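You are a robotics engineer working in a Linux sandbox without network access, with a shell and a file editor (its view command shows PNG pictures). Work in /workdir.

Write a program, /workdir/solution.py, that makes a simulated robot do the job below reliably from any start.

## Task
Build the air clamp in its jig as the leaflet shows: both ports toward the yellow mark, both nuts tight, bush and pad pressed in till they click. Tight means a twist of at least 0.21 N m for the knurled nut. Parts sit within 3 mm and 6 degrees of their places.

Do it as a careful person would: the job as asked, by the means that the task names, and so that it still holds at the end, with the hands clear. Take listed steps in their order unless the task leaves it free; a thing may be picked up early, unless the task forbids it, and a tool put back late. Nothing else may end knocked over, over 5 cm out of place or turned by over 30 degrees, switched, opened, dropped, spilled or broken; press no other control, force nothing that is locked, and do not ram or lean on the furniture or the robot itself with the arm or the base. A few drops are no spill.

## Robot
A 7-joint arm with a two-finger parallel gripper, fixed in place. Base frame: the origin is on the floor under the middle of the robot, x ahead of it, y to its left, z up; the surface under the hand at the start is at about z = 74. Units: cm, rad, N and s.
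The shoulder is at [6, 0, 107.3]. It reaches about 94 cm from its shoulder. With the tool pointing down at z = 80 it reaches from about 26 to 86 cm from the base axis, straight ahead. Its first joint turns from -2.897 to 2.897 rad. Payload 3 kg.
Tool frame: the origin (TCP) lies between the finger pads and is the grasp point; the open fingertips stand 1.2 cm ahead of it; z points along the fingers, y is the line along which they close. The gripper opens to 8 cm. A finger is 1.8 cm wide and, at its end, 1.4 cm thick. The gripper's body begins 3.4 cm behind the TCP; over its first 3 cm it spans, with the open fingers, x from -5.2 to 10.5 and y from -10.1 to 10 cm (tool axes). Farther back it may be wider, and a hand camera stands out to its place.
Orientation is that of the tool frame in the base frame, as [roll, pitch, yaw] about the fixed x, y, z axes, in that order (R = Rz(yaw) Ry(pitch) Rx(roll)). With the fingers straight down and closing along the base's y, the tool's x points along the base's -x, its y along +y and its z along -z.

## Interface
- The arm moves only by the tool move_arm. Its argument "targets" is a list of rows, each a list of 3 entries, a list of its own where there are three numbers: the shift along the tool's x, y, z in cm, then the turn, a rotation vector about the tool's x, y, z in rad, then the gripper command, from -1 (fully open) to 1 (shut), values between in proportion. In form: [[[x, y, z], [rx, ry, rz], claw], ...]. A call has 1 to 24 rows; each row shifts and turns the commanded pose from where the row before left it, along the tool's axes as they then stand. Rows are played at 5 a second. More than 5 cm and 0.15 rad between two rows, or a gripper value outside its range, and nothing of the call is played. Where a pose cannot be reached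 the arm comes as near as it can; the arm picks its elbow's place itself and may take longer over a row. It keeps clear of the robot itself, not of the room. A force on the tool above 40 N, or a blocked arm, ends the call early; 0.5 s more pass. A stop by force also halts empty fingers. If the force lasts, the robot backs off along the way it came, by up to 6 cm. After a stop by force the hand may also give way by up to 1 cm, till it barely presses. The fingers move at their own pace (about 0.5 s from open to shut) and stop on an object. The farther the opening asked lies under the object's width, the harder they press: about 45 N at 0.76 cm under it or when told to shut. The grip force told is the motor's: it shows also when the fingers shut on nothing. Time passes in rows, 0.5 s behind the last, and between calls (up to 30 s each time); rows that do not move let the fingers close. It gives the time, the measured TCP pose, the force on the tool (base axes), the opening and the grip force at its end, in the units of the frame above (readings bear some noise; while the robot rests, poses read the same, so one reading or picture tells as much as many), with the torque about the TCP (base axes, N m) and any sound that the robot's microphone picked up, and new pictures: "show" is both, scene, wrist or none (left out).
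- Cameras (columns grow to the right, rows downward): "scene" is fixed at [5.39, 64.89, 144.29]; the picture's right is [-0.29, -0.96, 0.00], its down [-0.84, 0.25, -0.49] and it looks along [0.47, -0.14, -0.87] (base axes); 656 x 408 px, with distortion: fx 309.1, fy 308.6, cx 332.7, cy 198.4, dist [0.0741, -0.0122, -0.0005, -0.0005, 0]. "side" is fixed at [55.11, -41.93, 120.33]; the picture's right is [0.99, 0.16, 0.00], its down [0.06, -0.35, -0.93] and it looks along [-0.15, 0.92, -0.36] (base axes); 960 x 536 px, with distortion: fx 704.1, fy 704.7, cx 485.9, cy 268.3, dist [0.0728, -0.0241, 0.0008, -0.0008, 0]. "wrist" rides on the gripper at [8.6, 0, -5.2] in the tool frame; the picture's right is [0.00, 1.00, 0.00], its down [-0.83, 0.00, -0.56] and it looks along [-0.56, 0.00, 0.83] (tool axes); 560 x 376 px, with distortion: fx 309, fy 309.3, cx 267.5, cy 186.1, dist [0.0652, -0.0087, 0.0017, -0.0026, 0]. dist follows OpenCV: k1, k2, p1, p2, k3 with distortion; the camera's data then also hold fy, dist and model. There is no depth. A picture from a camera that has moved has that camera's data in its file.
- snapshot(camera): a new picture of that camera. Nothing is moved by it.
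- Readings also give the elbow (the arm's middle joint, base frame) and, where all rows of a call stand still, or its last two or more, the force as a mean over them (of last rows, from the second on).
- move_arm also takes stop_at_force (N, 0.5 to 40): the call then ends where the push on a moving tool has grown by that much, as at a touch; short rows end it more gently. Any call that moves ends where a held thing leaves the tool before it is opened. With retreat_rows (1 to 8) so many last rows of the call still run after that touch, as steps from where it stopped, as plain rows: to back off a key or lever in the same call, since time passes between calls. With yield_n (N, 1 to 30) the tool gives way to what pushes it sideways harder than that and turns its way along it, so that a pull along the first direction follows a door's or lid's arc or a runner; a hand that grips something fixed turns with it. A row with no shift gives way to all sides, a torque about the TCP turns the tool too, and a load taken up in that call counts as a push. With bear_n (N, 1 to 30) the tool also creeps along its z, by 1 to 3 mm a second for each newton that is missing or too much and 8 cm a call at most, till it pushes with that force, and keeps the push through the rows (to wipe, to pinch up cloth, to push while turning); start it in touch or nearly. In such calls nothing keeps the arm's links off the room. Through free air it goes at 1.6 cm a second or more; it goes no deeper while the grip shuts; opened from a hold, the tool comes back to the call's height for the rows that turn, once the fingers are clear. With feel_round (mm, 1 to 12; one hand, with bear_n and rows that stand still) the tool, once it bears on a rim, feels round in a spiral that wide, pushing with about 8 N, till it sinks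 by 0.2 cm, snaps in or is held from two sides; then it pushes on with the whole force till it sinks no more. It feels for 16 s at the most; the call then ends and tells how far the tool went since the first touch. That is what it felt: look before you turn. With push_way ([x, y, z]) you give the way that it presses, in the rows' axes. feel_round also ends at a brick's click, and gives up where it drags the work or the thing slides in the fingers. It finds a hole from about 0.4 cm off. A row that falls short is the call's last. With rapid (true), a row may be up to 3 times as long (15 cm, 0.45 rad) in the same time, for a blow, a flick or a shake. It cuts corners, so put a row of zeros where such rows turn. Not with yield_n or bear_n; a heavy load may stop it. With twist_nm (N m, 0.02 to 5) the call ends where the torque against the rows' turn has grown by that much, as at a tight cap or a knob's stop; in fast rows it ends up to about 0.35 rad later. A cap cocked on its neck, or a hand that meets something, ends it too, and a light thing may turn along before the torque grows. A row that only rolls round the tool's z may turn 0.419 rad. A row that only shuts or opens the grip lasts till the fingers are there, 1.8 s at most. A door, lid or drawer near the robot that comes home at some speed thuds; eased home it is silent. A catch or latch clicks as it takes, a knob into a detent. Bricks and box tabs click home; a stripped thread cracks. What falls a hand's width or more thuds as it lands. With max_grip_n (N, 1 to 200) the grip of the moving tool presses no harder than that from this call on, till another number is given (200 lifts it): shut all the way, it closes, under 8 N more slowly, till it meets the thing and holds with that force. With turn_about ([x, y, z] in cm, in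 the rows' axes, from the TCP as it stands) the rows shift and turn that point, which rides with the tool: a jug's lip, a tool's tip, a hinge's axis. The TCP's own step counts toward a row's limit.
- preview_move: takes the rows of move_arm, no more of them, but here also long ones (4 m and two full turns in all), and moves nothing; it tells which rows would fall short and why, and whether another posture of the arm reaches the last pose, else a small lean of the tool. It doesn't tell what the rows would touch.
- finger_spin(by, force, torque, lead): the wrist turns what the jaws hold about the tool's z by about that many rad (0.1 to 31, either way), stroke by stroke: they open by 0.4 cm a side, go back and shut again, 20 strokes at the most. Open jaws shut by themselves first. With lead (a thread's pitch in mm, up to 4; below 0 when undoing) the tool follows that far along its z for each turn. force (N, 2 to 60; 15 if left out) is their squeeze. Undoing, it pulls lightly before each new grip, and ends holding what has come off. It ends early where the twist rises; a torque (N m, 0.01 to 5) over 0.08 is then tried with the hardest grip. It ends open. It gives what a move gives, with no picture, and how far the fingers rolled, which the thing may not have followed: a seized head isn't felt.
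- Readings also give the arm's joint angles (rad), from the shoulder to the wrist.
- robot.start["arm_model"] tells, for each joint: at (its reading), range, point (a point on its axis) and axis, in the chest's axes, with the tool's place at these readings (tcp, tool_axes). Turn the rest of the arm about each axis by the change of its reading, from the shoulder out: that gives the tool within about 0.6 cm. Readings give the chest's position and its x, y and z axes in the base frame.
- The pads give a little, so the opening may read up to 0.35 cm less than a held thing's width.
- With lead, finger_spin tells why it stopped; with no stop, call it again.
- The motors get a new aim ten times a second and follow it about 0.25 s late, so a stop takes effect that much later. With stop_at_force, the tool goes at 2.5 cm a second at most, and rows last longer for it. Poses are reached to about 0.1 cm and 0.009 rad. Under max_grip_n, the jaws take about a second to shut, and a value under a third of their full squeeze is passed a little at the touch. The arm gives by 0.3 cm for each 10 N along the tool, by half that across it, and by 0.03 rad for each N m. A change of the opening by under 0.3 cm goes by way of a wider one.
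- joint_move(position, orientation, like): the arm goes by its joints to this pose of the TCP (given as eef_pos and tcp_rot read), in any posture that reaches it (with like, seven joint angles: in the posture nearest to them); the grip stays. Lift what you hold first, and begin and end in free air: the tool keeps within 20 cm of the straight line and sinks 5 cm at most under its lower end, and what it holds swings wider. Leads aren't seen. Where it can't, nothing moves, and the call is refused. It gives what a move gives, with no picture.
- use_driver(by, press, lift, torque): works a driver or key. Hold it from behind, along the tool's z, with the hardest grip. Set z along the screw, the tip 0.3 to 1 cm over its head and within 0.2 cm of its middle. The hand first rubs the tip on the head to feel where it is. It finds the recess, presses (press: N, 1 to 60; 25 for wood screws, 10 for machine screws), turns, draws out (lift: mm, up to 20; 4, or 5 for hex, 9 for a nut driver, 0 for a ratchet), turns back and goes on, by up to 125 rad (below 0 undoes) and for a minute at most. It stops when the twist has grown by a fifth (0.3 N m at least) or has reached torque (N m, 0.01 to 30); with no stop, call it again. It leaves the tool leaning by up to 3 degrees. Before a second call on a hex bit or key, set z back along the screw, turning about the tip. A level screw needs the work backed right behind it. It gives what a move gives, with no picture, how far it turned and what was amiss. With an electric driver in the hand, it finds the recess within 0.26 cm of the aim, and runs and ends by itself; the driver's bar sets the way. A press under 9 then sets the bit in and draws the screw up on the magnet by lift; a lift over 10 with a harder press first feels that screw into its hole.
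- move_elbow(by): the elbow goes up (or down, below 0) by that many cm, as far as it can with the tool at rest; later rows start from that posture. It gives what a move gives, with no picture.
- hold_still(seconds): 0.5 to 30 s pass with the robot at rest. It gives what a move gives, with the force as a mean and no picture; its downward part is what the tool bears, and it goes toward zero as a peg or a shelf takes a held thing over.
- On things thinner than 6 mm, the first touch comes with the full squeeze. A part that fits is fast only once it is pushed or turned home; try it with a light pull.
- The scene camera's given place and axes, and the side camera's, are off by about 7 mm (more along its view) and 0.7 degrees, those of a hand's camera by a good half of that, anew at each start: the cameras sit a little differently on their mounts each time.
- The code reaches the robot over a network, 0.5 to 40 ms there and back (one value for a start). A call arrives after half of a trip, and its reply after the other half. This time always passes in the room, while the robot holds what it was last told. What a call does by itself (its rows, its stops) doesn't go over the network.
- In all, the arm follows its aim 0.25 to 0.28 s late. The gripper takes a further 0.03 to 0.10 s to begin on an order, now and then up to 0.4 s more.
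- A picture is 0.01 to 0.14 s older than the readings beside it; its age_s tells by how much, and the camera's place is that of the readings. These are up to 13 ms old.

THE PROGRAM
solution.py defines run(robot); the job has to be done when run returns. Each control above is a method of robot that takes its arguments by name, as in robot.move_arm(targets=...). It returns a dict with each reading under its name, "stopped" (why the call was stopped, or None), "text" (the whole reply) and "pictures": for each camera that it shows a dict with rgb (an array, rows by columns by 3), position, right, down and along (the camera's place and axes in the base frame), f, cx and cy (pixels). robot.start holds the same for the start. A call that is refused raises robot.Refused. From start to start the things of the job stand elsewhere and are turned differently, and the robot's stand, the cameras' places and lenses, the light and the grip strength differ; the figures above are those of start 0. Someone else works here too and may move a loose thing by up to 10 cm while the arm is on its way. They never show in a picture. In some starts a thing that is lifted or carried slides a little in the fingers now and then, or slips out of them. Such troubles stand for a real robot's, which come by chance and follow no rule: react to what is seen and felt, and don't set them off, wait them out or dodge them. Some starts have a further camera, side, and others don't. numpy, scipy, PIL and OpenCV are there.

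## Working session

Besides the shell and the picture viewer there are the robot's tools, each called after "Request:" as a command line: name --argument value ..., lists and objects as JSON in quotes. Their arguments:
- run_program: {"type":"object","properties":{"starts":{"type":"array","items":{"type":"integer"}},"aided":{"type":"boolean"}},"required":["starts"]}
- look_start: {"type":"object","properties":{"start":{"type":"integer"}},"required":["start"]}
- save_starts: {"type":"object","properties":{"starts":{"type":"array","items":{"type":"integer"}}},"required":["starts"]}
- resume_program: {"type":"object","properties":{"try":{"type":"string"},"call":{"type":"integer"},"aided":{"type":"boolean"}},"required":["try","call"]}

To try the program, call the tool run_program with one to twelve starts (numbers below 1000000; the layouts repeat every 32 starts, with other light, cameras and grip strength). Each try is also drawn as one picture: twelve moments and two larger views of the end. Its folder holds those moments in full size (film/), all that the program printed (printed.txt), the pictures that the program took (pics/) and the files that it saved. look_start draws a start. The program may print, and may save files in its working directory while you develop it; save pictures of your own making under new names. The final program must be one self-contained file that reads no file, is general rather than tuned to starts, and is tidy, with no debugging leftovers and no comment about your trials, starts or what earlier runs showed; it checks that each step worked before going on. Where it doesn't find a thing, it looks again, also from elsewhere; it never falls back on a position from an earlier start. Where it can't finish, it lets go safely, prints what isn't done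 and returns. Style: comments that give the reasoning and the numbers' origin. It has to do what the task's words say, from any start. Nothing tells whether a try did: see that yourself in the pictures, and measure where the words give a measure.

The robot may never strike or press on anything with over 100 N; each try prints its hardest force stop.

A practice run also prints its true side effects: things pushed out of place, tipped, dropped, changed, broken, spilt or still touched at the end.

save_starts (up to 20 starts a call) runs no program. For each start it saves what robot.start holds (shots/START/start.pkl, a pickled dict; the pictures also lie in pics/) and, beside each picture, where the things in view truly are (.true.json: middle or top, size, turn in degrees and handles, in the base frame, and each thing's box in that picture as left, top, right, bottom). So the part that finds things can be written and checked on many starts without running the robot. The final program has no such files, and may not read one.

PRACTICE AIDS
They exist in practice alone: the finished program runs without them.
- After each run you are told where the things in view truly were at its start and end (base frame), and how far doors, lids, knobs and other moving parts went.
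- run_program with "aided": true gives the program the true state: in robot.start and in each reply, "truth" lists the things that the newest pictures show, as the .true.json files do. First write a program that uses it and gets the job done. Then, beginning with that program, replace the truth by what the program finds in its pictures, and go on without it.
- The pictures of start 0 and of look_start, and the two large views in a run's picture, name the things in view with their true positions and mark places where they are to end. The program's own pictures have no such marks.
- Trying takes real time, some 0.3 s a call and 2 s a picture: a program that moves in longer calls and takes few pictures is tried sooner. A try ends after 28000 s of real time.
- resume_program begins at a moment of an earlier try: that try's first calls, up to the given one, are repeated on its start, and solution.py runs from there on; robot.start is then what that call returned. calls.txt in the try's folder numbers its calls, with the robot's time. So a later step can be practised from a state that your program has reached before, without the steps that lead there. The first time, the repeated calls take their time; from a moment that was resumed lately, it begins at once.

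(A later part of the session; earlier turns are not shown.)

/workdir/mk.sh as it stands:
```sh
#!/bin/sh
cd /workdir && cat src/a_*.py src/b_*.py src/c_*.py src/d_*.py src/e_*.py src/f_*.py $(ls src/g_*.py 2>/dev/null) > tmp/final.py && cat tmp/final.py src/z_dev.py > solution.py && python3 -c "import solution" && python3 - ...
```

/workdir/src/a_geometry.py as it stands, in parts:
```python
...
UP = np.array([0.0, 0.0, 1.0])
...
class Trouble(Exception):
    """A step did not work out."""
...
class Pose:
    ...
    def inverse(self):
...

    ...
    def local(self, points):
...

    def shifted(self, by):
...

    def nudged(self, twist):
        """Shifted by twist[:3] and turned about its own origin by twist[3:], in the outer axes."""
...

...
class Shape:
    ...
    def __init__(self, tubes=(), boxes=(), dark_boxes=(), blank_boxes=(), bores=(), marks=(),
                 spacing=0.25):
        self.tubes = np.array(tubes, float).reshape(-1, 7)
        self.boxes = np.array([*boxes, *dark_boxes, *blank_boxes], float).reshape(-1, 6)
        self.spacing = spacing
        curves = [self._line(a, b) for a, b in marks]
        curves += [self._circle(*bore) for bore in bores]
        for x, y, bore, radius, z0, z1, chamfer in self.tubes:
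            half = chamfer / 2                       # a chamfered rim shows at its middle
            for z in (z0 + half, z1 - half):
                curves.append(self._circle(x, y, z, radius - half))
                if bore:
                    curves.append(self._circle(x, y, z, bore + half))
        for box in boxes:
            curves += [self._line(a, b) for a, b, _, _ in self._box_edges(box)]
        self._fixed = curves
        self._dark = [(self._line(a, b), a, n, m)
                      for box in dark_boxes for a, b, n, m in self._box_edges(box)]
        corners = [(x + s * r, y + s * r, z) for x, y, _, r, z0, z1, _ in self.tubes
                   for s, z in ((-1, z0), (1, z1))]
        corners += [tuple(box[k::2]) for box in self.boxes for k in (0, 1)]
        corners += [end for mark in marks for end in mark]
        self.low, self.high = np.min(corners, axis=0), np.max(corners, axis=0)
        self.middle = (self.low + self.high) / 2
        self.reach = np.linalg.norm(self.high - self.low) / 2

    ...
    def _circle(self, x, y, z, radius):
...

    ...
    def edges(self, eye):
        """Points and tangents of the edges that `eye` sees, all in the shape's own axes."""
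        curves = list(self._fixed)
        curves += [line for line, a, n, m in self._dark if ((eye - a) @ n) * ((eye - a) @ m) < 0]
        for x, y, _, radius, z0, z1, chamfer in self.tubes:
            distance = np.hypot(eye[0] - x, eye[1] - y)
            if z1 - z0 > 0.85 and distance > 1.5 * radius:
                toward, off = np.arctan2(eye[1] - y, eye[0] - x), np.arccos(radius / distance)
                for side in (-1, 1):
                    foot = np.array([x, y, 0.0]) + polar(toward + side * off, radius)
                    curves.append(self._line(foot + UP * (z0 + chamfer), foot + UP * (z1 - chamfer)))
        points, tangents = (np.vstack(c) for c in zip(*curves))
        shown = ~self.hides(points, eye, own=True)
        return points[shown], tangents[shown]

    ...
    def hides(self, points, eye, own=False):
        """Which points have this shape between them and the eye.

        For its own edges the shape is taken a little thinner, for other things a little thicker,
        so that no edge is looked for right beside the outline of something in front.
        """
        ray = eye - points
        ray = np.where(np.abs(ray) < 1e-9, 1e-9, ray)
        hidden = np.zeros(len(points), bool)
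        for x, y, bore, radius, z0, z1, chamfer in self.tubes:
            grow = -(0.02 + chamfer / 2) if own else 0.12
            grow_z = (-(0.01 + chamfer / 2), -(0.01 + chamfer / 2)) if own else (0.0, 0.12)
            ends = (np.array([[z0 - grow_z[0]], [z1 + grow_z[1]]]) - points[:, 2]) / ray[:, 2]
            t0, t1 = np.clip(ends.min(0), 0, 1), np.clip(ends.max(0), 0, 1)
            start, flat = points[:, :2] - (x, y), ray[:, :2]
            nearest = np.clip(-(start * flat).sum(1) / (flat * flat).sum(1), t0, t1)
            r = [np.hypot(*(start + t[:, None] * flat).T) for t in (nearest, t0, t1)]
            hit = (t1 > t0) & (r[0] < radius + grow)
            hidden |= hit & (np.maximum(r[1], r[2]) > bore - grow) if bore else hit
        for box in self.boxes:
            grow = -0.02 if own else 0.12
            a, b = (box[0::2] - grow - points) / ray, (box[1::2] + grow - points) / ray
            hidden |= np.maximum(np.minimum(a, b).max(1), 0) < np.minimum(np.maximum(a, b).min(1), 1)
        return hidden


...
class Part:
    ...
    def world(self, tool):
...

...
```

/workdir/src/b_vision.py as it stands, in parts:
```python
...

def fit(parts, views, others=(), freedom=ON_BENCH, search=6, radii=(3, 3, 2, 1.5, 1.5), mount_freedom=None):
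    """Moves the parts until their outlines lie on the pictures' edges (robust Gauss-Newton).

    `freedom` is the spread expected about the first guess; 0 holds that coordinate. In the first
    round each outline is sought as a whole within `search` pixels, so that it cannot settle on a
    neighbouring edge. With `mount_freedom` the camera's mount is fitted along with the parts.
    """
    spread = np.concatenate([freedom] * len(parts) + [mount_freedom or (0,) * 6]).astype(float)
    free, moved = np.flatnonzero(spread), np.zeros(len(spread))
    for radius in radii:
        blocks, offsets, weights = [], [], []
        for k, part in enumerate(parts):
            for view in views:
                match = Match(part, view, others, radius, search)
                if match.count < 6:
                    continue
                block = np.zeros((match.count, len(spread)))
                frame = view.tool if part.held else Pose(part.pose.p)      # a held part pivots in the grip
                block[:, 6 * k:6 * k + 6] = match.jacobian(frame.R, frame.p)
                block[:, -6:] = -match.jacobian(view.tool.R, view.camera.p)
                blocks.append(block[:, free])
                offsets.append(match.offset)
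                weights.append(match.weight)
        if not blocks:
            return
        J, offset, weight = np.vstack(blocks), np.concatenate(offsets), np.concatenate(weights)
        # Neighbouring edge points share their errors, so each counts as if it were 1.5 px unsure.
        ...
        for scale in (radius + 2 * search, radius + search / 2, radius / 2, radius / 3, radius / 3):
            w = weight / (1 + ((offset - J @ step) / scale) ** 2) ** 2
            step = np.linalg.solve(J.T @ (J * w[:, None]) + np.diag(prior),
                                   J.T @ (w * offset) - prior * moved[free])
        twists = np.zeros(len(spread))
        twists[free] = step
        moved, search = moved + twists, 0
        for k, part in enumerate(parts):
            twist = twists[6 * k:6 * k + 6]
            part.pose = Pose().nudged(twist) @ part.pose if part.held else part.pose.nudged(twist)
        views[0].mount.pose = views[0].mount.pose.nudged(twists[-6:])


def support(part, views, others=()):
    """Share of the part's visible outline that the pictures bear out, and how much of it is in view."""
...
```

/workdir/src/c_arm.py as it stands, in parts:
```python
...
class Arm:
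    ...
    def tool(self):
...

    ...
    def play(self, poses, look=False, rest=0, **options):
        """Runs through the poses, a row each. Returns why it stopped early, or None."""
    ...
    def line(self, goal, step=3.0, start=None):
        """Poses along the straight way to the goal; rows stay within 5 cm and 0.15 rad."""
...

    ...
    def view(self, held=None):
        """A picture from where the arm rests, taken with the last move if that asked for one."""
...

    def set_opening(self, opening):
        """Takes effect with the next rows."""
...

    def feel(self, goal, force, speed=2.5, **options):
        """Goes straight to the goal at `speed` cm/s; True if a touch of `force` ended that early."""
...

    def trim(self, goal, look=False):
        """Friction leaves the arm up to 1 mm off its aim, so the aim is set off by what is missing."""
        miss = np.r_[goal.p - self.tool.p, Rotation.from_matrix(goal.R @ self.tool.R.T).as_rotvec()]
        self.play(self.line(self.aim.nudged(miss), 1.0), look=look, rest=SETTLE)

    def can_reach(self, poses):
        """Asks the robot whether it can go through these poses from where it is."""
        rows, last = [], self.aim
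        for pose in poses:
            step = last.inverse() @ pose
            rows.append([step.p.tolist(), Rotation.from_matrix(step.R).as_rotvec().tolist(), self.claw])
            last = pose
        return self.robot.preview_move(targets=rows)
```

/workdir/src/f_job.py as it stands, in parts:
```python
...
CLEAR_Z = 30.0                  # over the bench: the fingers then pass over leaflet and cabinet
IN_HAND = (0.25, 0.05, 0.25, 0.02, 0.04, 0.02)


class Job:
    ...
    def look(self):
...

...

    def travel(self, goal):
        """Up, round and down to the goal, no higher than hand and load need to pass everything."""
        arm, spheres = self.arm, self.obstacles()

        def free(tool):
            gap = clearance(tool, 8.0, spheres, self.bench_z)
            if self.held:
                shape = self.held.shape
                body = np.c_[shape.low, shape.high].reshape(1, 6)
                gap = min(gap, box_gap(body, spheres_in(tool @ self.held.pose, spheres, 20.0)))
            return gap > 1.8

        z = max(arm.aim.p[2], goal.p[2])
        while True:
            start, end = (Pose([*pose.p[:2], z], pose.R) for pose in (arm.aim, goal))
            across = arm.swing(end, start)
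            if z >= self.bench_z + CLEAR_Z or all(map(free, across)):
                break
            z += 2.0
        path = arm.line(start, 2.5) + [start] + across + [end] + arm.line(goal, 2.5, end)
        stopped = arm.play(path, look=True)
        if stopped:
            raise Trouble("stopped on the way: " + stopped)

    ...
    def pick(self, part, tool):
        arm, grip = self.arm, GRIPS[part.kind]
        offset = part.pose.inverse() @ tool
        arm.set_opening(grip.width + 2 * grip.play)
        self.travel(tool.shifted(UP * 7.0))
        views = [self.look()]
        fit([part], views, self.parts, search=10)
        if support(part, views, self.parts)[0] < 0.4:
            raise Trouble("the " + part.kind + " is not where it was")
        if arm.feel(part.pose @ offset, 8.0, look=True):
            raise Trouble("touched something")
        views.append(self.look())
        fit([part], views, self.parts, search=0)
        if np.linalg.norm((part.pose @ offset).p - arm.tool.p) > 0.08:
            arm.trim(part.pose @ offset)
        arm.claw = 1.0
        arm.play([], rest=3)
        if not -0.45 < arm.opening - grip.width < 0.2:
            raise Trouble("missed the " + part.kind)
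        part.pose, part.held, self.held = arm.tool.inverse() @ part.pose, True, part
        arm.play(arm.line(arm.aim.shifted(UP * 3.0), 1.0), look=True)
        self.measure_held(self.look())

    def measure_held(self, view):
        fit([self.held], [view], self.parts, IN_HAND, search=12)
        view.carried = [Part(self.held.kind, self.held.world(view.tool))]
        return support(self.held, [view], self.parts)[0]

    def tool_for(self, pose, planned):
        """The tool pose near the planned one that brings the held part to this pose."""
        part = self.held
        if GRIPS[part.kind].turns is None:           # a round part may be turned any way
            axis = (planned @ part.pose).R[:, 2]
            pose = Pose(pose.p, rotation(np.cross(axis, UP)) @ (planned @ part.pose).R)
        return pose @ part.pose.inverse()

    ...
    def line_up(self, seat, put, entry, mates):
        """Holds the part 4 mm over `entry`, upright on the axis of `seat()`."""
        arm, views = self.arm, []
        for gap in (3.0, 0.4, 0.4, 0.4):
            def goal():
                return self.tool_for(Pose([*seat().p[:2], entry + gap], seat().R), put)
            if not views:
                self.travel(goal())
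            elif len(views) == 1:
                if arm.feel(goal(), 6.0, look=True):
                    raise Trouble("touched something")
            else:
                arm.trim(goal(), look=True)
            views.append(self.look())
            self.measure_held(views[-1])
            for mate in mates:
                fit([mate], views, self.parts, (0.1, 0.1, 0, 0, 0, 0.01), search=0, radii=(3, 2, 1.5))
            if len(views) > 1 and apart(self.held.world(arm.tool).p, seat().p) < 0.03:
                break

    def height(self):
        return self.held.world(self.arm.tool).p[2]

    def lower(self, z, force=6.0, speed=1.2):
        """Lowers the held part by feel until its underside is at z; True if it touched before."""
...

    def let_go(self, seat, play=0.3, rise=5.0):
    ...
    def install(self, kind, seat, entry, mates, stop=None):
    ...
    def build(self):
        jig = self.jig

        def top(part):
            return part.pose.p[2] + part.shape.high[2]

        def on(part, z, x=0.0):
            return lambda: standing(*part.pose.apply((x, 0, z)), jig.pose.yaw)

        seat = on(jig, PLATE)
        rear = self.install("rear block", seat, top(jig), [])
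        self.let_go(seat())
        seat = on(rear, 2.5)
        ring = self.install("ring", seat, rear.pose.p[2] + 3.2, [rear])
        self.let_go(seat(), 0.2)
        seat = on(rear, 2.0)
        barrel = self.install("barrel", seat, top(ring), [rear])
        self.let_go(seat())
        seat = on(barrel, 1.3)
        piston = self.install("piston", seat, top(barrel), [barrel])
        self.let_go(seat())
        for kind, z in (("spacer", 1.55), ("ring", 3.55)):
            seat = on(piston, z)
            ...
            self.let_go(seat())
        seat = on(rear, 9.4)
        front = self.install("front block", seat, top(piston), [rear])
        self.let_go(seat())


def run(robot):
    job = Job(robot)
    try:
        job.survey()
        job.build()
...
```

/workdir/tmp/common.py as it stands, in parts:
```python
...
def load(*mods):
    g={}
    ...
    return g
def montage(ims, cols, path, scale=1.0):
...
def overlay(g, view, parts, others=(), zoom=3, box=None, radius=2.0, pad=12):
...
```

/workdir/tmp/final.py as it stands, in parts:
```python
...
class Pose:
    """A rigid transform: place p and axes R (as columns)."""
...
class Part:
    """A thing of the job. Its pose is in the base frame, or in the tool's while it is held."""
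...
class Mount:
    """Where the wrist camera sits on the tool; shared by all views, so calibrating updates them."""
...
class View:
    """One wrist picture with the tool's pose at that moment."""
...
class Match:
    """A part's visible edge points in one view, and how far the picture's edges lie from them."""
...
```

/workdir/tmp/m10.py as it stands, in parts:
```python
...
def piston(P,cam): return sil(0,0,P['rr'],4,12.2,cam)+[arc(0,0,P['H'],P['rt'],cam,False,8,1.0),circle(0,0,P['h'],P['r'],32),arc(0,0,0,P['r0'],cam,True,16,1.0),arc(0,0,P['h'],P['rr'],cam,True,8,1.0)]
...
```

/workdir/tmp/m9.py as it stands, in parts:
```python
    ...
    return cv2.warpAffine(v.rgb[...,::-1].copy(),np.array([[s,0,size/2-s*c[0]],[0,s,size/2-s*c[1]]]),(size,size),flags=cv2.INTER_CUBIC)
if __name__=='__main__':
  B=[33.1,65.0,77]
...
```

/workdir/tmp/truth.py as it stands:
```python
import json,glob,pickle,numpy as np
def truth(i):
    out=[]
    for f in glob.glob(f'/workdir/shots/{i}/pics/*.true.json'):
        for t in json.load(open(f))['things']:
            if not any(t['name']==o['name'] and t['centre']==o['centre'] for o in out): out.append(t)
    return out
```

```bash
cd /workdir && sed -n '/> let_go/,$p' runs/009_start32/log.txt | cut -c1-200 | grep -v '^[<>] plan'
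```

```text
> let_go
   #25 t80 move_arm 2  -> -4.36 0.11 86.54  F[ 1.  1. -1.] M[0.02 0.03 0.01] op 1.34  
   #26 t83 move_arm 14 {'stop_at_force': 10.0, 'show': 'wrist'} -> -4.35 0.07 91.31  F[-1. -0.  0.] M[-0.03  0.04 -0.01] op 1.34  
      fit v19/1 rear block (0.03 -0.01 74.98 | yaw 0.1 tilt 0.0 0.0) d[ 0.01 -0.03  0.02] sup 0.71/0.93 
< let_go  [0.71 0.93]
> install ring 78.18
> pick ring
   #27 t90 move_arm 24  -> -14.03 2.08 91.35  F[ 1. -0. -0.] M[-0.01  0.01 -0.02] op 3.95  
   #28 t94 move_arm 19 {'show': 'wrist'} -> -18.43 2.39 82.30  F[-0.  0. -0.] M[0.04 0.01 0.02] op 3.95  
      fit v20/1 ring (-18.46 2.73 73.96 | yaw 44.7 tilt 0.0 0.0) d[0.   0.06 0.  ] sup 0.88/1.00 
   #29 t99 move_arm 18 {'stop_at_force': 8.0, 'show': 'wrist'} -> -18.50 2.39 75.46  F[ 1.  1. -0.] M[ 0.05 -0.02 -0.02] op 3.94  
      fit v21/2 ring (-18.44 2.73 73.96 | yaw 44.6 tilt 0.0 0.0) d[ 0.01 -0.01  0.  ] sup 0.71/0.94 
   #30 t100 move_arm 4  -> -18.34 2.43 75.49  F[-1. -2.  0.] M[0.01 0.01 0.03] op 3.93  
   #31 t101 move_arm 3  -> -18.35 2.44 75.49  F[ 1. -1. -1.] M[ 0.   -0.01 -0.03] op 2.90  
   #32 t103 move_arm 7 {'show': 'wrist'} -> -18.38 2.46 78.41  F[ 1. -0. -0.] M[0. 0. 0.] op 2.90  
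      fit v22/1 ring (-18.47 2.79 77.02 | yaw 44.6 tilt -0.2 0.2) d[ 0.13  0.02 -0.07] sup 0.74/0.80 hand [-0.82  0.    1.17]
< pick held (-18.47 2.79 77.02 | yaw 44.6 tilt -0.2 0.2) 
> line_up 78.18
   #33 t108 move_arm 22 {'show': 'wrist'} -> -0.13 -0.36 82.39  F[-0. -0. -0.] M[ 0.02  0.   -0.01] op 2.90  
      fit v23/1 ring (-0.10 -0.01 81.07 | yaw 29.7 tilt -0.1 0.3) d[ 0.05  0.03 -0.05] sup 0.75/0.80 hand [-0.76  0.03  1.12]
      fit v23/1 rear block (0.04 0.05 74.98 | yaw -0.2 tilt 0.0 0.0) d[0.05 0.04 0.  ] sup 0.68/0.49 
   #34 t111 move_arm 9 {'stop_at_force': 6.0, 'show': 'wrist'} -> -0.09 -0.36 79.85  F[1. 1. 1.] M[-0.02 -0.01  0.  ] op 2.90  
      fit v24/1 ring (-0.09 -0.03 78.55 | yaw 29.8 tilt 0.0 0.3) d[ 0.01 -0.02 -0.02] sup 0.65/0.80 hand [-0.76  0.01  1.11]
      fit v24/2 rear block (0.05 0.05 74.98 | yaw -0.2 tilt 0.0 0.0) d[ 0.01 -0.    0.  ] sup 0.61/0.49 
   #35 t112 move_arm 4 {'show': 'wrist'} -> 0.10 -0.33 79.84  F[ 0. -0. -1.] M[-0.01  0.01  0.03] op 2.90  
      fit v25/1 ring (0.09 0.03 78.61 | yaw 29.9 tilt 0.4 -0.0) d[ 0.05 -0.01 -0.03] sup 0.74/0.80 hand [-0.7   0.    1.07]
      fit v25/3 rear block (0.07 0.06 74.98 | yaw -0.2 tilt 0.0 0.0) d[ 0.02 -0.01  0.  ] sup 0.63/0.50 
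   #36 t114 move_arm 4 {'show': 'wrist'} -> -0.01 -0.25 79.85  F[-0.  0.  0.] M[ 0.   -0.03  0.  ] op 2.90  
      fit v26/1 ring (-0.02 0.11 78.63 | yaw 29.9 tilt -0.4 -0.4) d[ 0.02 -0.01 -0.  ] sup 0.76/0.80 hand [-0.68 -0.01  1.07]
      fit v26/4 rear block (0.07 0.06 74.98 | yaw -0.2 tilt 0.0 0.0) d[-0.  0.  0.] sup 0.60/0.48 
< line_up held (-0.02 0.11 78.63 | yaw 29.9 tilt -0.4 -0.4) 
> lower 77.18
   #37 t115 move_arm 9 {'stop_at_force': 6.0} -> 0.04 -0.23 79.09  F[-1.  0.  1.] M[0.01 0.02 0.01] op 2.90 stopped in row 6: the force on the tool changed by as much as was asked; the commanded pose 
< lower held (0.03 0.13 77.87 | yaw 29.9 tilt -0.4 -0.4) True
< install held (0.03 0.13 77.87 | yaw 29.9 tilt -0.4 -0.4) 
> let_go 0.20
   #38 t117 move_arm 2  -> 0.04 -0.23 79.09  F[-0. -0.  0.] M[0.   0.02 0.  ] op 3.42  
   #39 t120 move_arm 14 {'stop_at_force': 10.0, 'show': 'wrist'} -> 0.05 -0.21 84.11  F[1. 1. 0.] M[ 0.03  0.   -0.01] op 3.42  
      fit v27/1 ring (0.06 0.05 77.48 | yaw 0.0 tilt 0.0 0.0) d[-0.01  0.    0.  ] sup 0.59/0.69 
< let_go  [0.59 0.69]
> install barrel 78.28
> pick barrel
   #40 t126 move_arm 24  -> 2.75 -12.86 90.33  F[ 0. -0. -4.] M[-0.19  0.01  0.  ] op 5.60  
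   #41 t128 move_arm 9 {'show': 'wrist'} -> 3.02 -14.93 88.42  F[-0.  0. -4.] M[-0.21  0.    0.03] op 5.59  
      fit v28/1 barrel (3.05 -14.87 73.96 | yaw 45.4 tilt 0.0 0.0) d[ 0.07 -0.07  0.  ] sup 0.08/1.00 
cpu 15 calls 41 views 29
```

View /workdir/runs/009_start32/film.png

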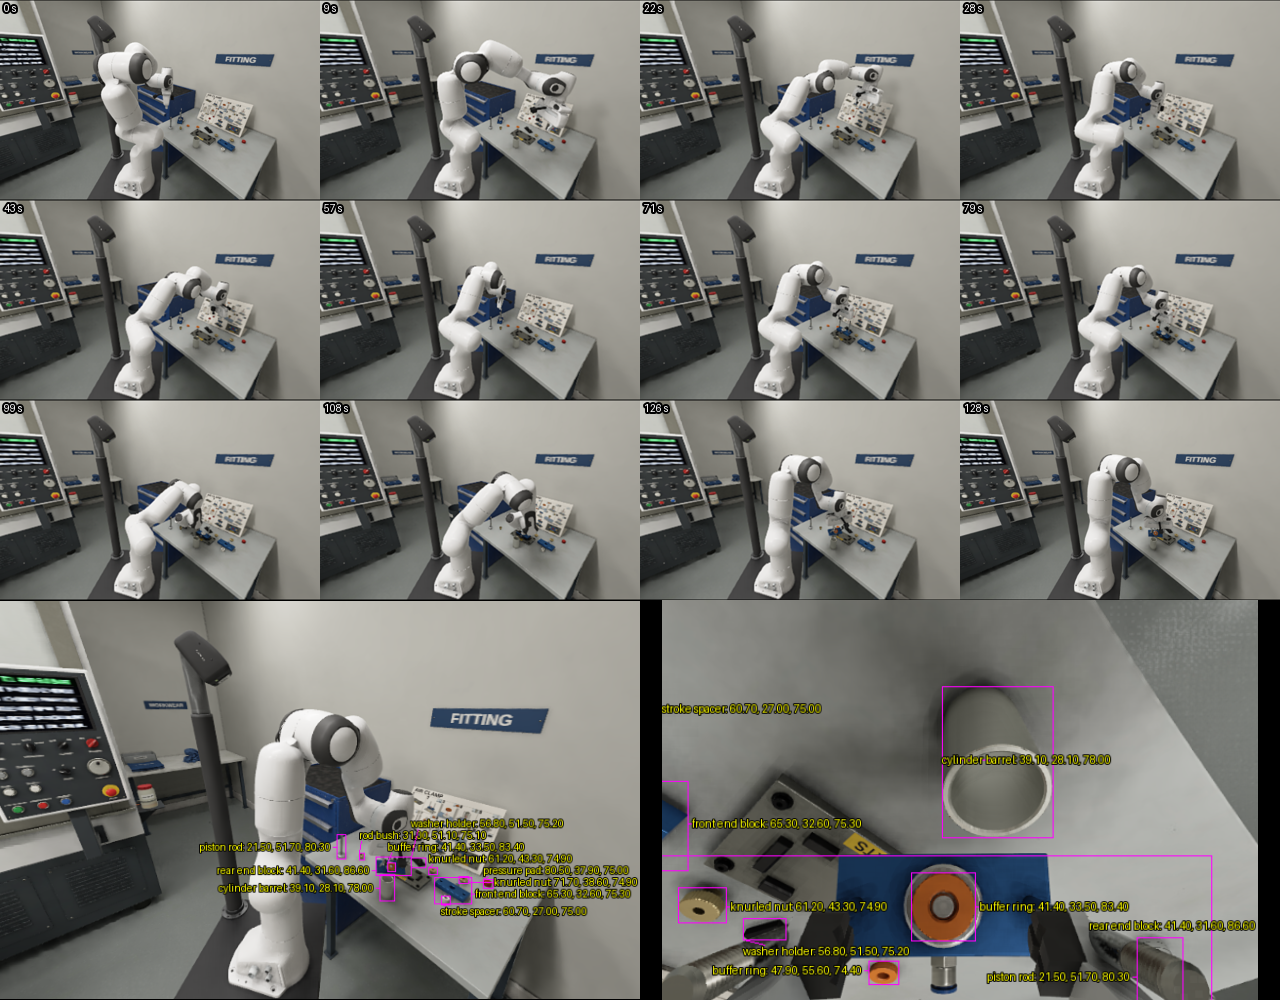

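```bash
cd /workdir && cat > tmp/show.py <<'E'
"""show.py RUNDIR zoom v1 v2 ... : overlays of the fits made in these views"""
from common import *
g=load('a','b','c'); globals().update(g)
def opened(run):
    D=pickle.load(open(glob.glob(f'/workdir/runs/{run}*/log.pkl')[0],'rb'))
    mount=Mount(D['views'][0]['reading']); mount.pose=Pose(*D['mount'])
    def mk(k,h,p,R):
        q=Part(k,Pose(p,R)); q.held=h; return q
    def get(n):
        e=D['views'][n]; parts=[mk(*x) for x in e['parts']]; fits={}
        for x in e['fits']: fits[x[0],x[1]]=mk(*x)
        fits=list(fits.values())
        held=[f for f in fits if f.held] or [p for p in parts if p.held]
        v=View(e['reading'],mount,held[0] if held else None); v.n=n
        others=[p for p in parts if not any(f.kind==p.kind and f.held==p.held and np.linalg.norm(f.pose.p-p.pose.p)<2 for f in fits)]+fits
        return v,fits,others
    return D,get
if __name__=='__main__':
    D,get=opened(sys.argv[1]); ims=[]; size=int(sys.argv[2])
    for n in sys.argv[3:]:
        full=n.endswith('f'); n=int(n.rstrip('f')); v,fits,others=get(n)
        if full or not fits: im=overlay(g,v,others,others,zoom=size/376,box=(0,0,560,376))
        else:
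            px=np.vstack([Match(f,v,others,2).pixels if Match(f,v,others,2).count else np.array([[280,188]]) for f in fits[:1]])
            c=(px.min(0)+px.max(0))/2; r=min(187,max(30,(px.max(0)-px.min(0)).max()/2+22)); c=np.clip(c,r,(560-r,376-r))
            im=overlay(g,v,fits,others,zoom=size/(2*r),box=tuple(np.r_[c-r,c+r].astype(int)))
        cv2.putText(im,str(n),(4,18),0,0.6,(255,255,0),2); ims.append(im)
    montage(ims,max(1,1700//max(i.shape[1] for i in ims)),'/workdir/tmp/o.png')
E
cd tmp && python3 show.py 009_start32 420 13 14 15 18 20 21 22 26
```

```text
(no output)
```

View /workdir/tmp/o.png

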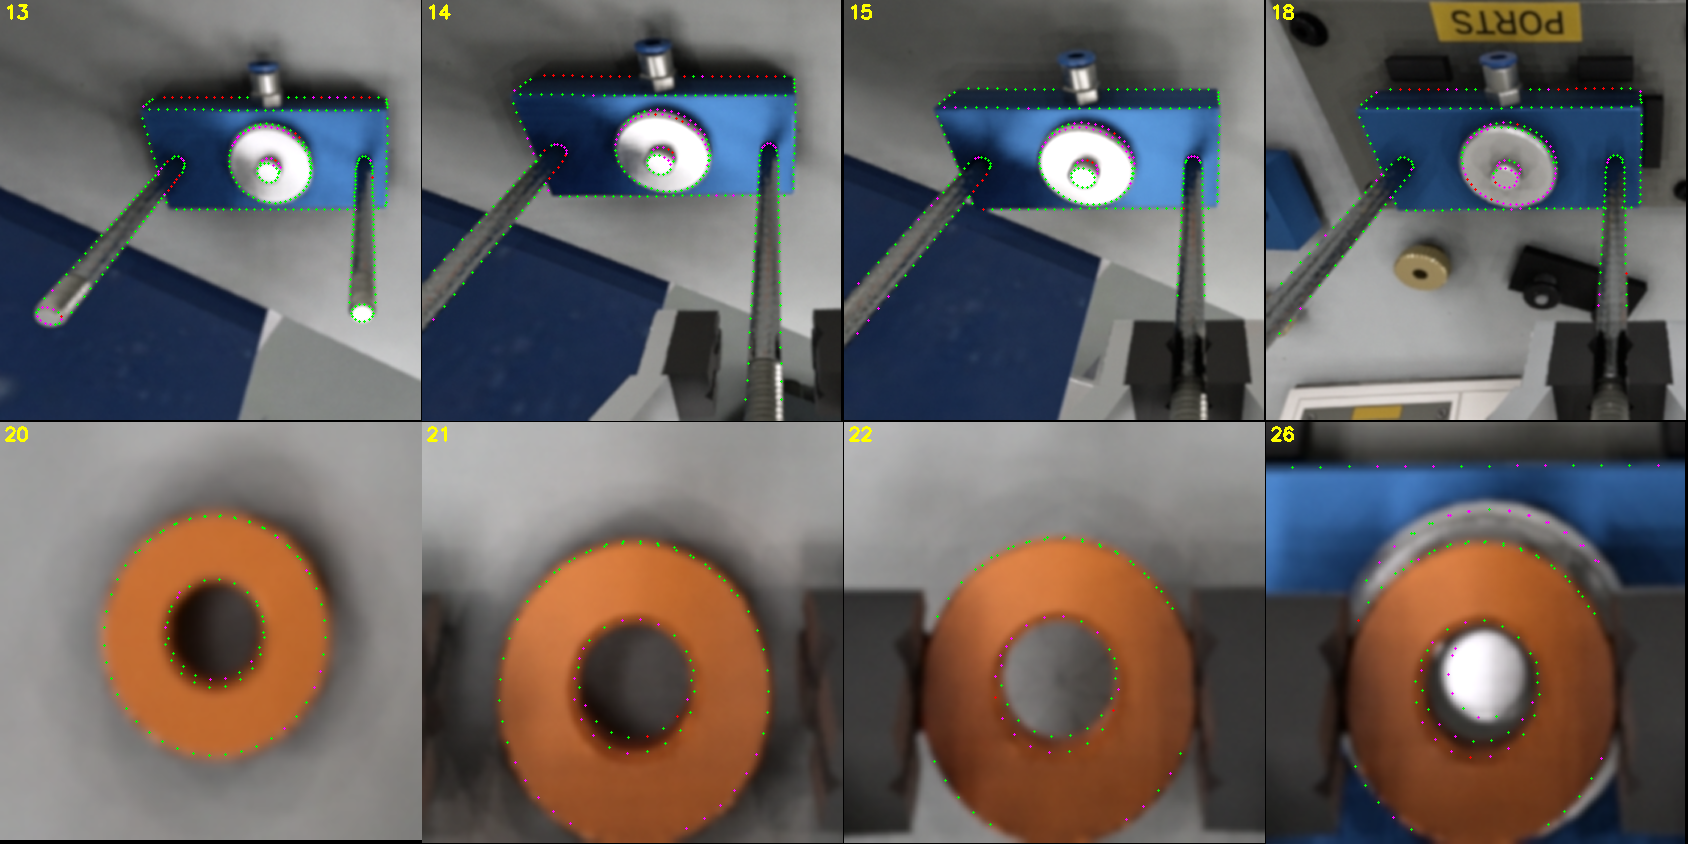

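```bash
cd /workdir && python3 - <<'E'
p='/workdir/src/a_geometry.py'; s=open(p).read()
s=s.replace('''        for x, y, bore, radius, z0, z1, chamfer in self.tubes:
            half = chamfer / 2                       # a chamfered rim shows at its middle
            for z in (z0 + half, z1 - half):
                curves.append(self._circle(x, y, z, radius - half))
                if bore:
                    curves.append(self._circle(x, y, z, bore + half))
''','''        self._rims = [(*self._circle(x, y, z, r), facing, end, chamfer)
                      for x, y, bore, radius, z0, z1, chamfer in self.tubes
                      for z, end in ((z0, -1), (z1, 1)) for r, facing in ((radius, 1), (bore, -1)) if r]
''')
s=s.replace('''        for x, y, _, radius, z0, z1, chamfer in self.tubes:
            distance''','''        for corner, tangents, facing, end, chamfer in self._rims:
            # A chamfered rim has two edges. It shows at the one that is its outline, else between them.
            wall = facing * np.cross(tangents, UP)
            to_wall, to_end = ((eye - corner) * wall).sum(1), (eye - corner)[:, 2] * end
            to_chamfer = to_wall + to_end
            share = np.where(to_chamfer * to_end < 0, 1.0, np.where(to_chamfer * to_wall < 0, 0.0, 0.5))[:, None]
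            shown = (to_wall > 0) | (to_end > 0)
            curves.append(((corner - chamfer * (share * wall + (1 - share) * end * UP))[shown], tangents[shown]))
        for x, y, _, radius, z0, z1, chamfer in self.tubes:
            distance''')
s=s.replace('''            grow = -(0.02 + chamfer / 2) if own else 0.12
            grow_z = (-(0.01 + chamfer / 2), -(0.01 + chamfer / 2)) if own else (0.0, 0.12)
            ends = (np.array([[z0 - grow_z[0]], [z1 + grow_z[1]]]) - points[:, 2]) / ray[:, 2]
''','''            grow = -(0.02 + chamfer) if own else 0.12
            ends = (np.array([[z0 - min(grow, 0)], [z1 + grow]]) - points[:, 2]) / ray[:, 2]
''')
open(p,'w').write(s)

p='/workdir/src/b_vision.py'; s=open(p).read()
s=s.replace('''                frame = view.tool if part.held else Pose(part.pose.p)      # a held part pivots in the grip
''','''                frame = view.tool @ pivot(part) if part.held else pivot(part)
''')
s=s.replace('''            twist = twists[6 * k:6 * k + 6]
            part.pose = Pose().nudged(twist) @ part.pose if part.held else part.pose.nudged(twist)
''','''            part.pose = pivot(part) @ Pose().nudged(twists[6 * k:6 * k + 6]) @ pivot(part).inverse() @ part.pose
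''')
s=s.replace('''def fit(parts''','''def pivot(part):
    """The frame in which a fit moves the part: its own axes, about the TCP if it is held."""
    return Pose(R=part.pose.R) if part.held else part.pose


def fit(parts''')
open(p,'w').write(s)

p='/workdir/src/c_arm.py'; s=open(p).read()
a=s.index('    def trim'); b=s.index('    def can_reach')
s=s[:a]+'''    def trim(self, miss, within):
        """Friction leaves the arm up to 1 mm off its aim; the aim is set off till `miss()` is small."""
        for _ in range(5):
            if np.linalg.norm(miss()) < within:
                return
            self.play([self.aim.shifted(miss())], rest=2)

'''+s[b:]
open(p,'w').write(s)

p='/workdir/src/f_job.py'; s=open(p).read()
s=s.replace("def travel(self, goal):","def travel(self, goal, opening=None):")
s=s.replace('''        path = arm.line(start, 2.5) + [start] + across + [end] + arm.line(goal, 2.5, end)
        stopped = arm.play(path, look=True)
''','''        stopped = arm.play(arm.line(start, 2.5), rest=1)
        if opening:                                  # only now: lower down the fingers may lack the room
            arm.set_opening(opening)
        stopped = stopped or arm.play(across + [end] + arm.line(goal, 2.5, end), look=True)
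''')
s=s.replace('''        arm.set_opening(grip.width + 2 * grip.play)
        self.travel(tool.shifted(UP * 7.0))
''','''        self.travel(tool.shifted(UP * 7.0), grip.width + 2 * grip.play)
''')
s=s.replace('''        if np.linalg.norm((part.pose @ offset).p - arm.tool.p) > 0.08:
            arm.trim(part.pose @ offset)
''','''        arm.trim(lambda: (part.pose @ offset).p - arm.tool.p, 0.1)
''')
a=s.index('    def measure_held'); b=s.index('    def tool_for')
s=s[:a]+'''    def measure_held(self, view):
        """One picture tells little of depth, so the part's height in the grip is kept unless it has slid."""
        part, before = self.held, self.held.pose
        fit([part], [view], self.parts, (0.2, 0.2, 0.3, 0.05, 0.05, 0.02), search=14)
        if abs(before.local(part.pose.p)[2]) < 0.25:
            part.pose = before
            fit([part], [view], self.parts, (0.1, 0.1, 0, 0.01, 0.01, 0.01), search=8)
        view.carried = [Part(part.kind, part.world(view.tool))]
        return support(part, [view], self.parts)[0]

'''+s[b:]
a=s.index('        arm, views = self.arm, []'); b=s.index('    def height')
s=s[:a]+'''        arm, views = self.arm, []
        for gap in (3.0, 0.4):
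            goal = self.tool_for(Pose([*seat().p[:2], entry + gap], seat().R), put)
            if not views:
                self.travel(goal)
            elif arm.feel(goal, 6.0, look=True):
                raise Trouble("touched something")
            views.append(self.look())
            self.measure_held(views[-1])
            for mate in mates:
                fit([mate], views, self.parts, (0.1, 0.1, 0, 0, 0, 0.01), search=0, radii=(3, 2, 1.5))
        arm.trim(lambda: (seat().p - self.held.world(arm.tool).p) * (1, 1, 0), 0.04)

'''+s[b:]
s=s.replace("IN_HAND = (0.25, 0.05, 0.25, 0.02, 0.04, 0.02)\n","")
s=s.replace('''        front = self.install("front block", seat, top(piston), [rear])
        self.let_go(seat())
''','''        front = self.install("front block", seat, top(piston), [rear])
        self.lower(self.height() - 1.0)
        self.let_go(Pose([*seat().p[:2], self.height()], seat().R))
        seat = on(piston, top(front) - 1.4 - piston.pose.p[2])
        bush = self.install("bush", seat, top(piston), [piston])
        self.lower(seat().p[2] - 0.3, 30.0, 0.6)
        self.let_go(Pose([*seat().p[:2], self.height()], seat().R))
''')
open(p,'w').write(s)
E
./mk.sh; cat > tmp/t11.py <<'E'
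from show import *
D,get=opened('009_start32')
for n in (20,21,22,26):
    v,f,o=get(n); print(support(f[0],[v],o))
E
cd tmp; python3 t11.py
```

```text
(np.float64(0.9156626506024096), np.float64(1.0))
(np.float64(0.6103896103896104), np.float64(0.927710843373494))
(np.float64(0.5873015873015873), np.float64(0.7682926829268293))
(np.float64(0.6065573770491803), np.float64(0.7530864197530864))
```

Request:
run_program --starts '[32,35]'

```text
start 32: the program ran to its end; ended at 76 s after 24 calls; force stops 0; side effects: clamp rear is still touched; picture: runs/010_start32/film.png
truly, at the start (base frame, cm): rear end block middle [32.3, 65.2, 80.6], turned 78.0 degrees; buffer ring middle [38.7, 57.0, 74.4], turned 3.0 degrees; cylinder barrel middle [41.4, 29.5, 78.0], turned -158.0 degrees; piston rod middle [21.5, 51.7, 80.3], turned 136.0 degrees; stroke spacer middle [60.7, 27.0, 75.0], turned -82.0 degrees; buffer ring middle [47.9, 55.6, 74.4], turned 137.0 degrees; front end block middle [65.3, 32.6, 75.3], turned 131.0 degrees; flat washer middle [56.0, 53.6, 76.0], turned -69.0 degrees; flat washer middle [57.6, 49.5, 76.0], turned -69.0 degrees; rod bush middle [31.0, 51.1, 75.1], turned 93.0 degrees; pressure pad middle [80.5, 37.9, 75.0], turned 173.0 degrees; knurled nut middle [61.2, 43.3, 74.9], turned 20.0 degrees; knurled nut middle [71.7, 38.6, 74.9], turned 58.0 degrees
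truly, at the end (base frame, cm): rear end block middle [50.4, 40.5, 82.3], turned -45.0 degrees; buffer ring middle [38.7, 57.0, 74.4], turned 3.0 degrees; cylinder barrel middle [41.4, 29.5, 78.0], turned -158.0 degrees; piston rod middle [21.5, 51.7, 80.3], turned 136.0 degrees; stroke spacer middle [60.7, 27.0, 75.0], turned -82.0 degrees; buffer ring middle [47.9, 55.6, 74.4], turned 137.0 degrees; front end block middle [65.3, 32.6, 75.3], turned 131.0 degrees; flat washer middle [56.0, 53.6, 76.0], turned -69.0 degrees; flat washer middle [57.6, 49.5, 76.0], turned -69.0 degrees; rod bush middle [31.0, 51.1, 75.1], turned 93.0 degrees; pressure pad middle [80.5, 37.9, 75.0], turned 173.0 degrees; knurled nut middle [61.2, 43.3, 74.9], turned 20.0 degrees; knurled nut middle [71.7, 38.6, 74.9], turned 58.0 degrees; washer holder middle [56.8, 51.5, 75.2], turned -69.0 degrees; leaflet middle [71.8, 64.5, 87.3], turned -44.0 degrees
Not done: touched something

start 35: the program ran to its end; ended at 116 s after 42 calls; force stops 1, the hardest at 42 N; side effects: clamp rear is still touched; clamp buffer is still touched; picture: runs/010_start35/film.png
truly, at the start (base frame, cm): rear end block middle [35.8, 67.1, 80.6], turned 110.0 degrees; buffer ring middle [21.2, 49.7, 74.4], turned 77.0 degrees; cylinder barrel middle [50.9, 58.9, 78.0], turned -6.0 degrees; piston rod middle [22.8, 63.0, 80.3], turned 112.0 degrees; stroke spacer middle [55.0, 26.5, 75.0], turned -91.0 degrees; buffer ring middle [34.2, 40.2, 74.4], turned 66.0 degrees; front end block middle [59.7, 9.8, 75.3], turned 49.0 degrees; flat washer middle [62.9, 47.8, 76.0], turned -64.0 degrees; flat washer middle [64.8, 43.9, 76.0], turned -64.0 degrees; rod bush middle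 [21.3, 40.3, 75.1], turned 148.0 degrees; pressure pad middle [35.5, 47.9, 75.0], turned -172.0 degrees; knurled nut middle [42.1, 19.7, 74.9], turned -173.0 degrees; knurled nut middle [44.7, 29.7, 74.9], turned 61.0 degrees
truly, at the end (base frame, cm): rear end block middle [47.5, 43.1, 82.2], turned -45.0 degrees; buffer ring middle [21.2, 49.7, 74.4], turned 77.0 degrees; cylinder barrel middle [50.9, 58.9, 78.0], turned -6.0 degrees; piston rod middle [22.8, 63.0, 80.3], turned 112.0 degrees; stroke spacer middle [55.0, 26.5, 75.0], turned -91.0 degrees; buffer ring middle [50.2, 42.3, 88.7], turned 80.0 degrees; front end block middle [59.7, 9.8, 75.3], turned 49.0 degrees; flat washer middle [62.9, 47.8, 76.0], turned -64.0 degrees; flat washer middle [64.8, 43.9, 76.0], turned -64.0 degrees; rod bush middle [21.3, 40.3, 75.1], turned 148.0 degrees; pressure pad middle [35.5, 47.9, 75.0], turned -172.0 degrees; knurled nut middle [42.1, 19.7, 74.9], turned -173.0 degrees; knurled nut middle [44.7, 29.7, 74.9], turned 61.0 degrees; washer holder middle [63.8, 45.8, 75.2], turned -64.0 degrees; leaflet middle [73.5, 62.3, 87.3], turned -49.0 degrees
Not done: stopped on the way: stopped in row 11: the force on the tool passed its limit at 42 N (the readings are from after the stop); the commanded pose is now the measured one
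```

```bash
cd /workdir && for s in 32 35; do sed -n '/> pick/,/> let_go/p' runs/010_start$s/log.txt | cut -c1-160 | head -24; echo; done; cd tmp; python3 show.py 010_start32 420 14 15 16 17
```

```text
> pick rear block
   #15 t54 move_arm 2  -> 4.71 8.43 93.92  F[-0. -0.  1.] M[ 0.   -0.01 -0.01] op 8.00  
   #16 t58 move_arm 16 {'show': 'wrist'} -> -27.20 -0.31 92.63  F[-0.  1.  0.] M[ 0.02  0.01 -0.02] op 2.31  
      fit v13/1 rear block (-29.52 3.49 73.96 | yaw 123.2 tilt 0.0 0.0) d[-0.05 -0.02 -0.  ] sup 0.77/1.00 
   #17 t62 move_arm 18 {'stop_at_force': 8.0, 'show': 'wrist'} -> -27.23 -0.24 85.59  F[-1.  0.  1.] M[ 0.   -0.03  0.  ] op 2.31  
      fit v14/2 rear block (-29.52 3.49 73.96 | yaw 123.2 tilt 0.0 0.0) d[-0. -0. -0.] sup 0.73/0.86 
   #18 t64 move_arm 3  -> -27.08 -0.22 85.49  F[0. 0. 0.] M[0.   0.   0.01] op 2.31  
   #19 t65 move_arm 3  -> -27.04 -0.17 85.50  F[ 1.  1. -0.] M[ 0.01 -0.01 -0.04] op 0.74  
   #20 t67 move_arm 7 {'show': 'wrist'} -> -27.08 -0.17 88.52  F[-0. -0. -3.] M[-0.2   0.05  0.01] op 0.74  
      fit v15/1 rear block (-29.47 3.47 76.92 | yaw 123.1 tilt -0.2 0.1) d[-0.02  0.07  0.06] sup 0.74/0.81 hand [-0.02 -4.35 11.59]
      fit v15/1 rear block (-29.44 3.47 76.97 | yaw 123.2 tilt -0.5 -0.0) d[0.   0.08 0.02] sup 0.72/0.81 hand [ 0.01 -4.35 11.55]
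< pick held (-29.44 3.47 76.97 | yaw 123.2 tilt -0.5 -0.0) 
> line_up 75.66
   #21 t68 move_arm 2  -> -27.06 -0.26 90.18  F[ 0.  1. -4.] M[-0.18  0.02 -0.03] op 0.75  
   #22 t73 move_arm 24  -> -4.49 0.02 90.14  F[-0.  0. -4.] M[ 0.1   0.13 -0.02] op 0.74  
   #23 t74 move_arm 1 {'show': 'wrist'} -> -4.49 0.02 90.15  F[ 1. -0. -5.] M[0.13 0.12 0.02] op 0.74  
      fit v16/1 rear block (-1.29 -0.01 79.52 | yaw 0.4 tilt 0.0 -0.0) d[ 0.1   1.21 -0.9 ] sup 0.20/0.88 hand [ 0.11 -3.14 10.65]
   #24 t76 move_arm 13 {'stop_at_force': 6.0, 'show': 'wrist'} -> -2.97 0.04 87.14  F[-0. -0. -3.] M[ 0.1   0.05 -0.04] op 0.74 stopped in row 9: the force on t
cpu 12 calls 24 views 17

> pick rear block
   #17 t58 move_arm 2  -> 4.86 7.49 94.87  F[ 0. -0. -1.] M[-0.01  0.   -0.01] op 8.00  
   #18 t61 move_arm 14 {'show': 'wrist'} -> -24.15 5.08 92.71  F[-0. -0. -0.] M[0.   0.03 0.03] op 2.38  
      fit v15/1 rear block (-28.03 6.96 74.01 | yaw 154.4 tilt 0.0 0.0) d[-0.02 -0.04  0.  ] sup 0.78/1.00 
   #19 t65 move_arm 18 {'stop_at_force': 8.0, 'show': 'wrist'} -> -24.16 5.10 85.62  F[0. 0. 0.] M[-0.01  0.   -0.02] op 2.38  
      fit v16/2 rear block (-28.02 6.95 74.01 | yaw 154.3 tilt 0.0 0.0) d[ 0.   -0.01 -0.  ] sup 0.75/0.86 
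   #20 t66 move_arm 3  -> -24.02 5.10 85.62  F[ 0. -1. -0.] M[0.   0.01 0.  ] op 2.38  
   #21 t68 move_arm 3  -> -24.02 5.09 85.61  F[-1. -0.  1.] M[-0.05  0.    0.02] op 0.73  
   #22 t70 move_arm 7 {'show': 'wrist'} -> -24.04 5.09 88.64  F[ 0. -0. -4.] M[-0.17 -0.04  0.01] op 0.73  
      fit v17/1 rear block (-27.93 6.89 76.98 | yaw 154.4 tilt -0.4 0.2) d[0.01 0.09 0.05] sup 0.79/0.81 hand [-0.04 -4.33 11.65]
      fit v17/1 rear block (-27.92 6.89 77.00 | yaw 154.4 tilt -0.5 0.2) d[0.02 0.1  0.03] sup 0.78/0.81 hand [-0.03 -4.32 11.62]
< pick held (-27.92 6.89 77.00 | yaw 154.4 tilt -0.5 0.2) 
> line_up 75.71
   #23 t72 move_arm 5  -> -24.05 5.01 96.39  F[ 1. -0. -4.] M[-0.18 -0.09  0.01] op 0.73  
   #24 t77 move_arm 24  -> -5.06 0.27 96.32  F[-0.  1. -4.] M[ 0.11  0.16 -0.01] op 0.77  
   #25 t79 move_arm 8 {'show': 'wrist'} -> -4.49 0.01 90.38  F[ 0. -0. -3.] M[0.1  0.16 0.  ] op 0.77  
      fit v18/1 rear block (-0.19 0.22 78.71 | yaw 0.9 tilt 0.3 -0.7) d[-0.13  0.01  0.04] sup 0.80/0.81 hand [-0.16 -4.31 11.66]
      fit v18/1 rear block (-0.20 0.19 78.75 | yaw 0.8 tilt 0.4 -0.3) d[-0.1   0.02  0.  ] sup 0.77/0.81 hand [-0.13 -4.3  11.63]
   #26 t81 move_arm 9 {'stop_at_force': 6.0, 'show': 'wrist'} -> -4.49 0.01 87.76  F[ 0. -0. -4.] M[0.14 0.1  0.01] op 0.77  
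      fit v19/1 rear block (2.60 0.52 76.57 | yaw 1.1 tilt 0.1 -0.7) d[-0.5  -2.74 -0.41] sup 0.09/0.64 hand [-0.63 -7.04 11.22]
   #27 t83 move_arm 3  -> -6.98 -0.51 87.71  F[-1.  1. -4.] M[0.12 0.1  0.02] op 0.77  
   #28 t84 move_arm 3  -> -7.15 -0.53 87.72  F[ 0.  1. -5.] M[ 0.13  0.09 -0.02] op 0.77  
   #29 t85 move_arm 3  -> -7.15 -0.53 87.72  F[ 0.  0. -4.] M[ 0.15  0.13 -0.02] op 0.77  
   #30 t86 move_arm 3  -> -7.01 -0.50 87.79  F[ 0. -0. -4.] M[0.08 0.14 0.02] op 0.77  
Traceback (most recent call last):
  File "/workdir/tmp/show.py", line 21, in <module>
    full=n.endswith('f'); n=int(n.rstrip('f')); v,fits,others=get(n)
                                                              ~~~^^^
  File "/workdir/tmp/show.py", line 10, in get
    e=D['views'][n]; parts=[mk(*x) for x in e['parts']]; fits={}
      ~~~~~~~~~~^^^
IndexError: list index out of range
```

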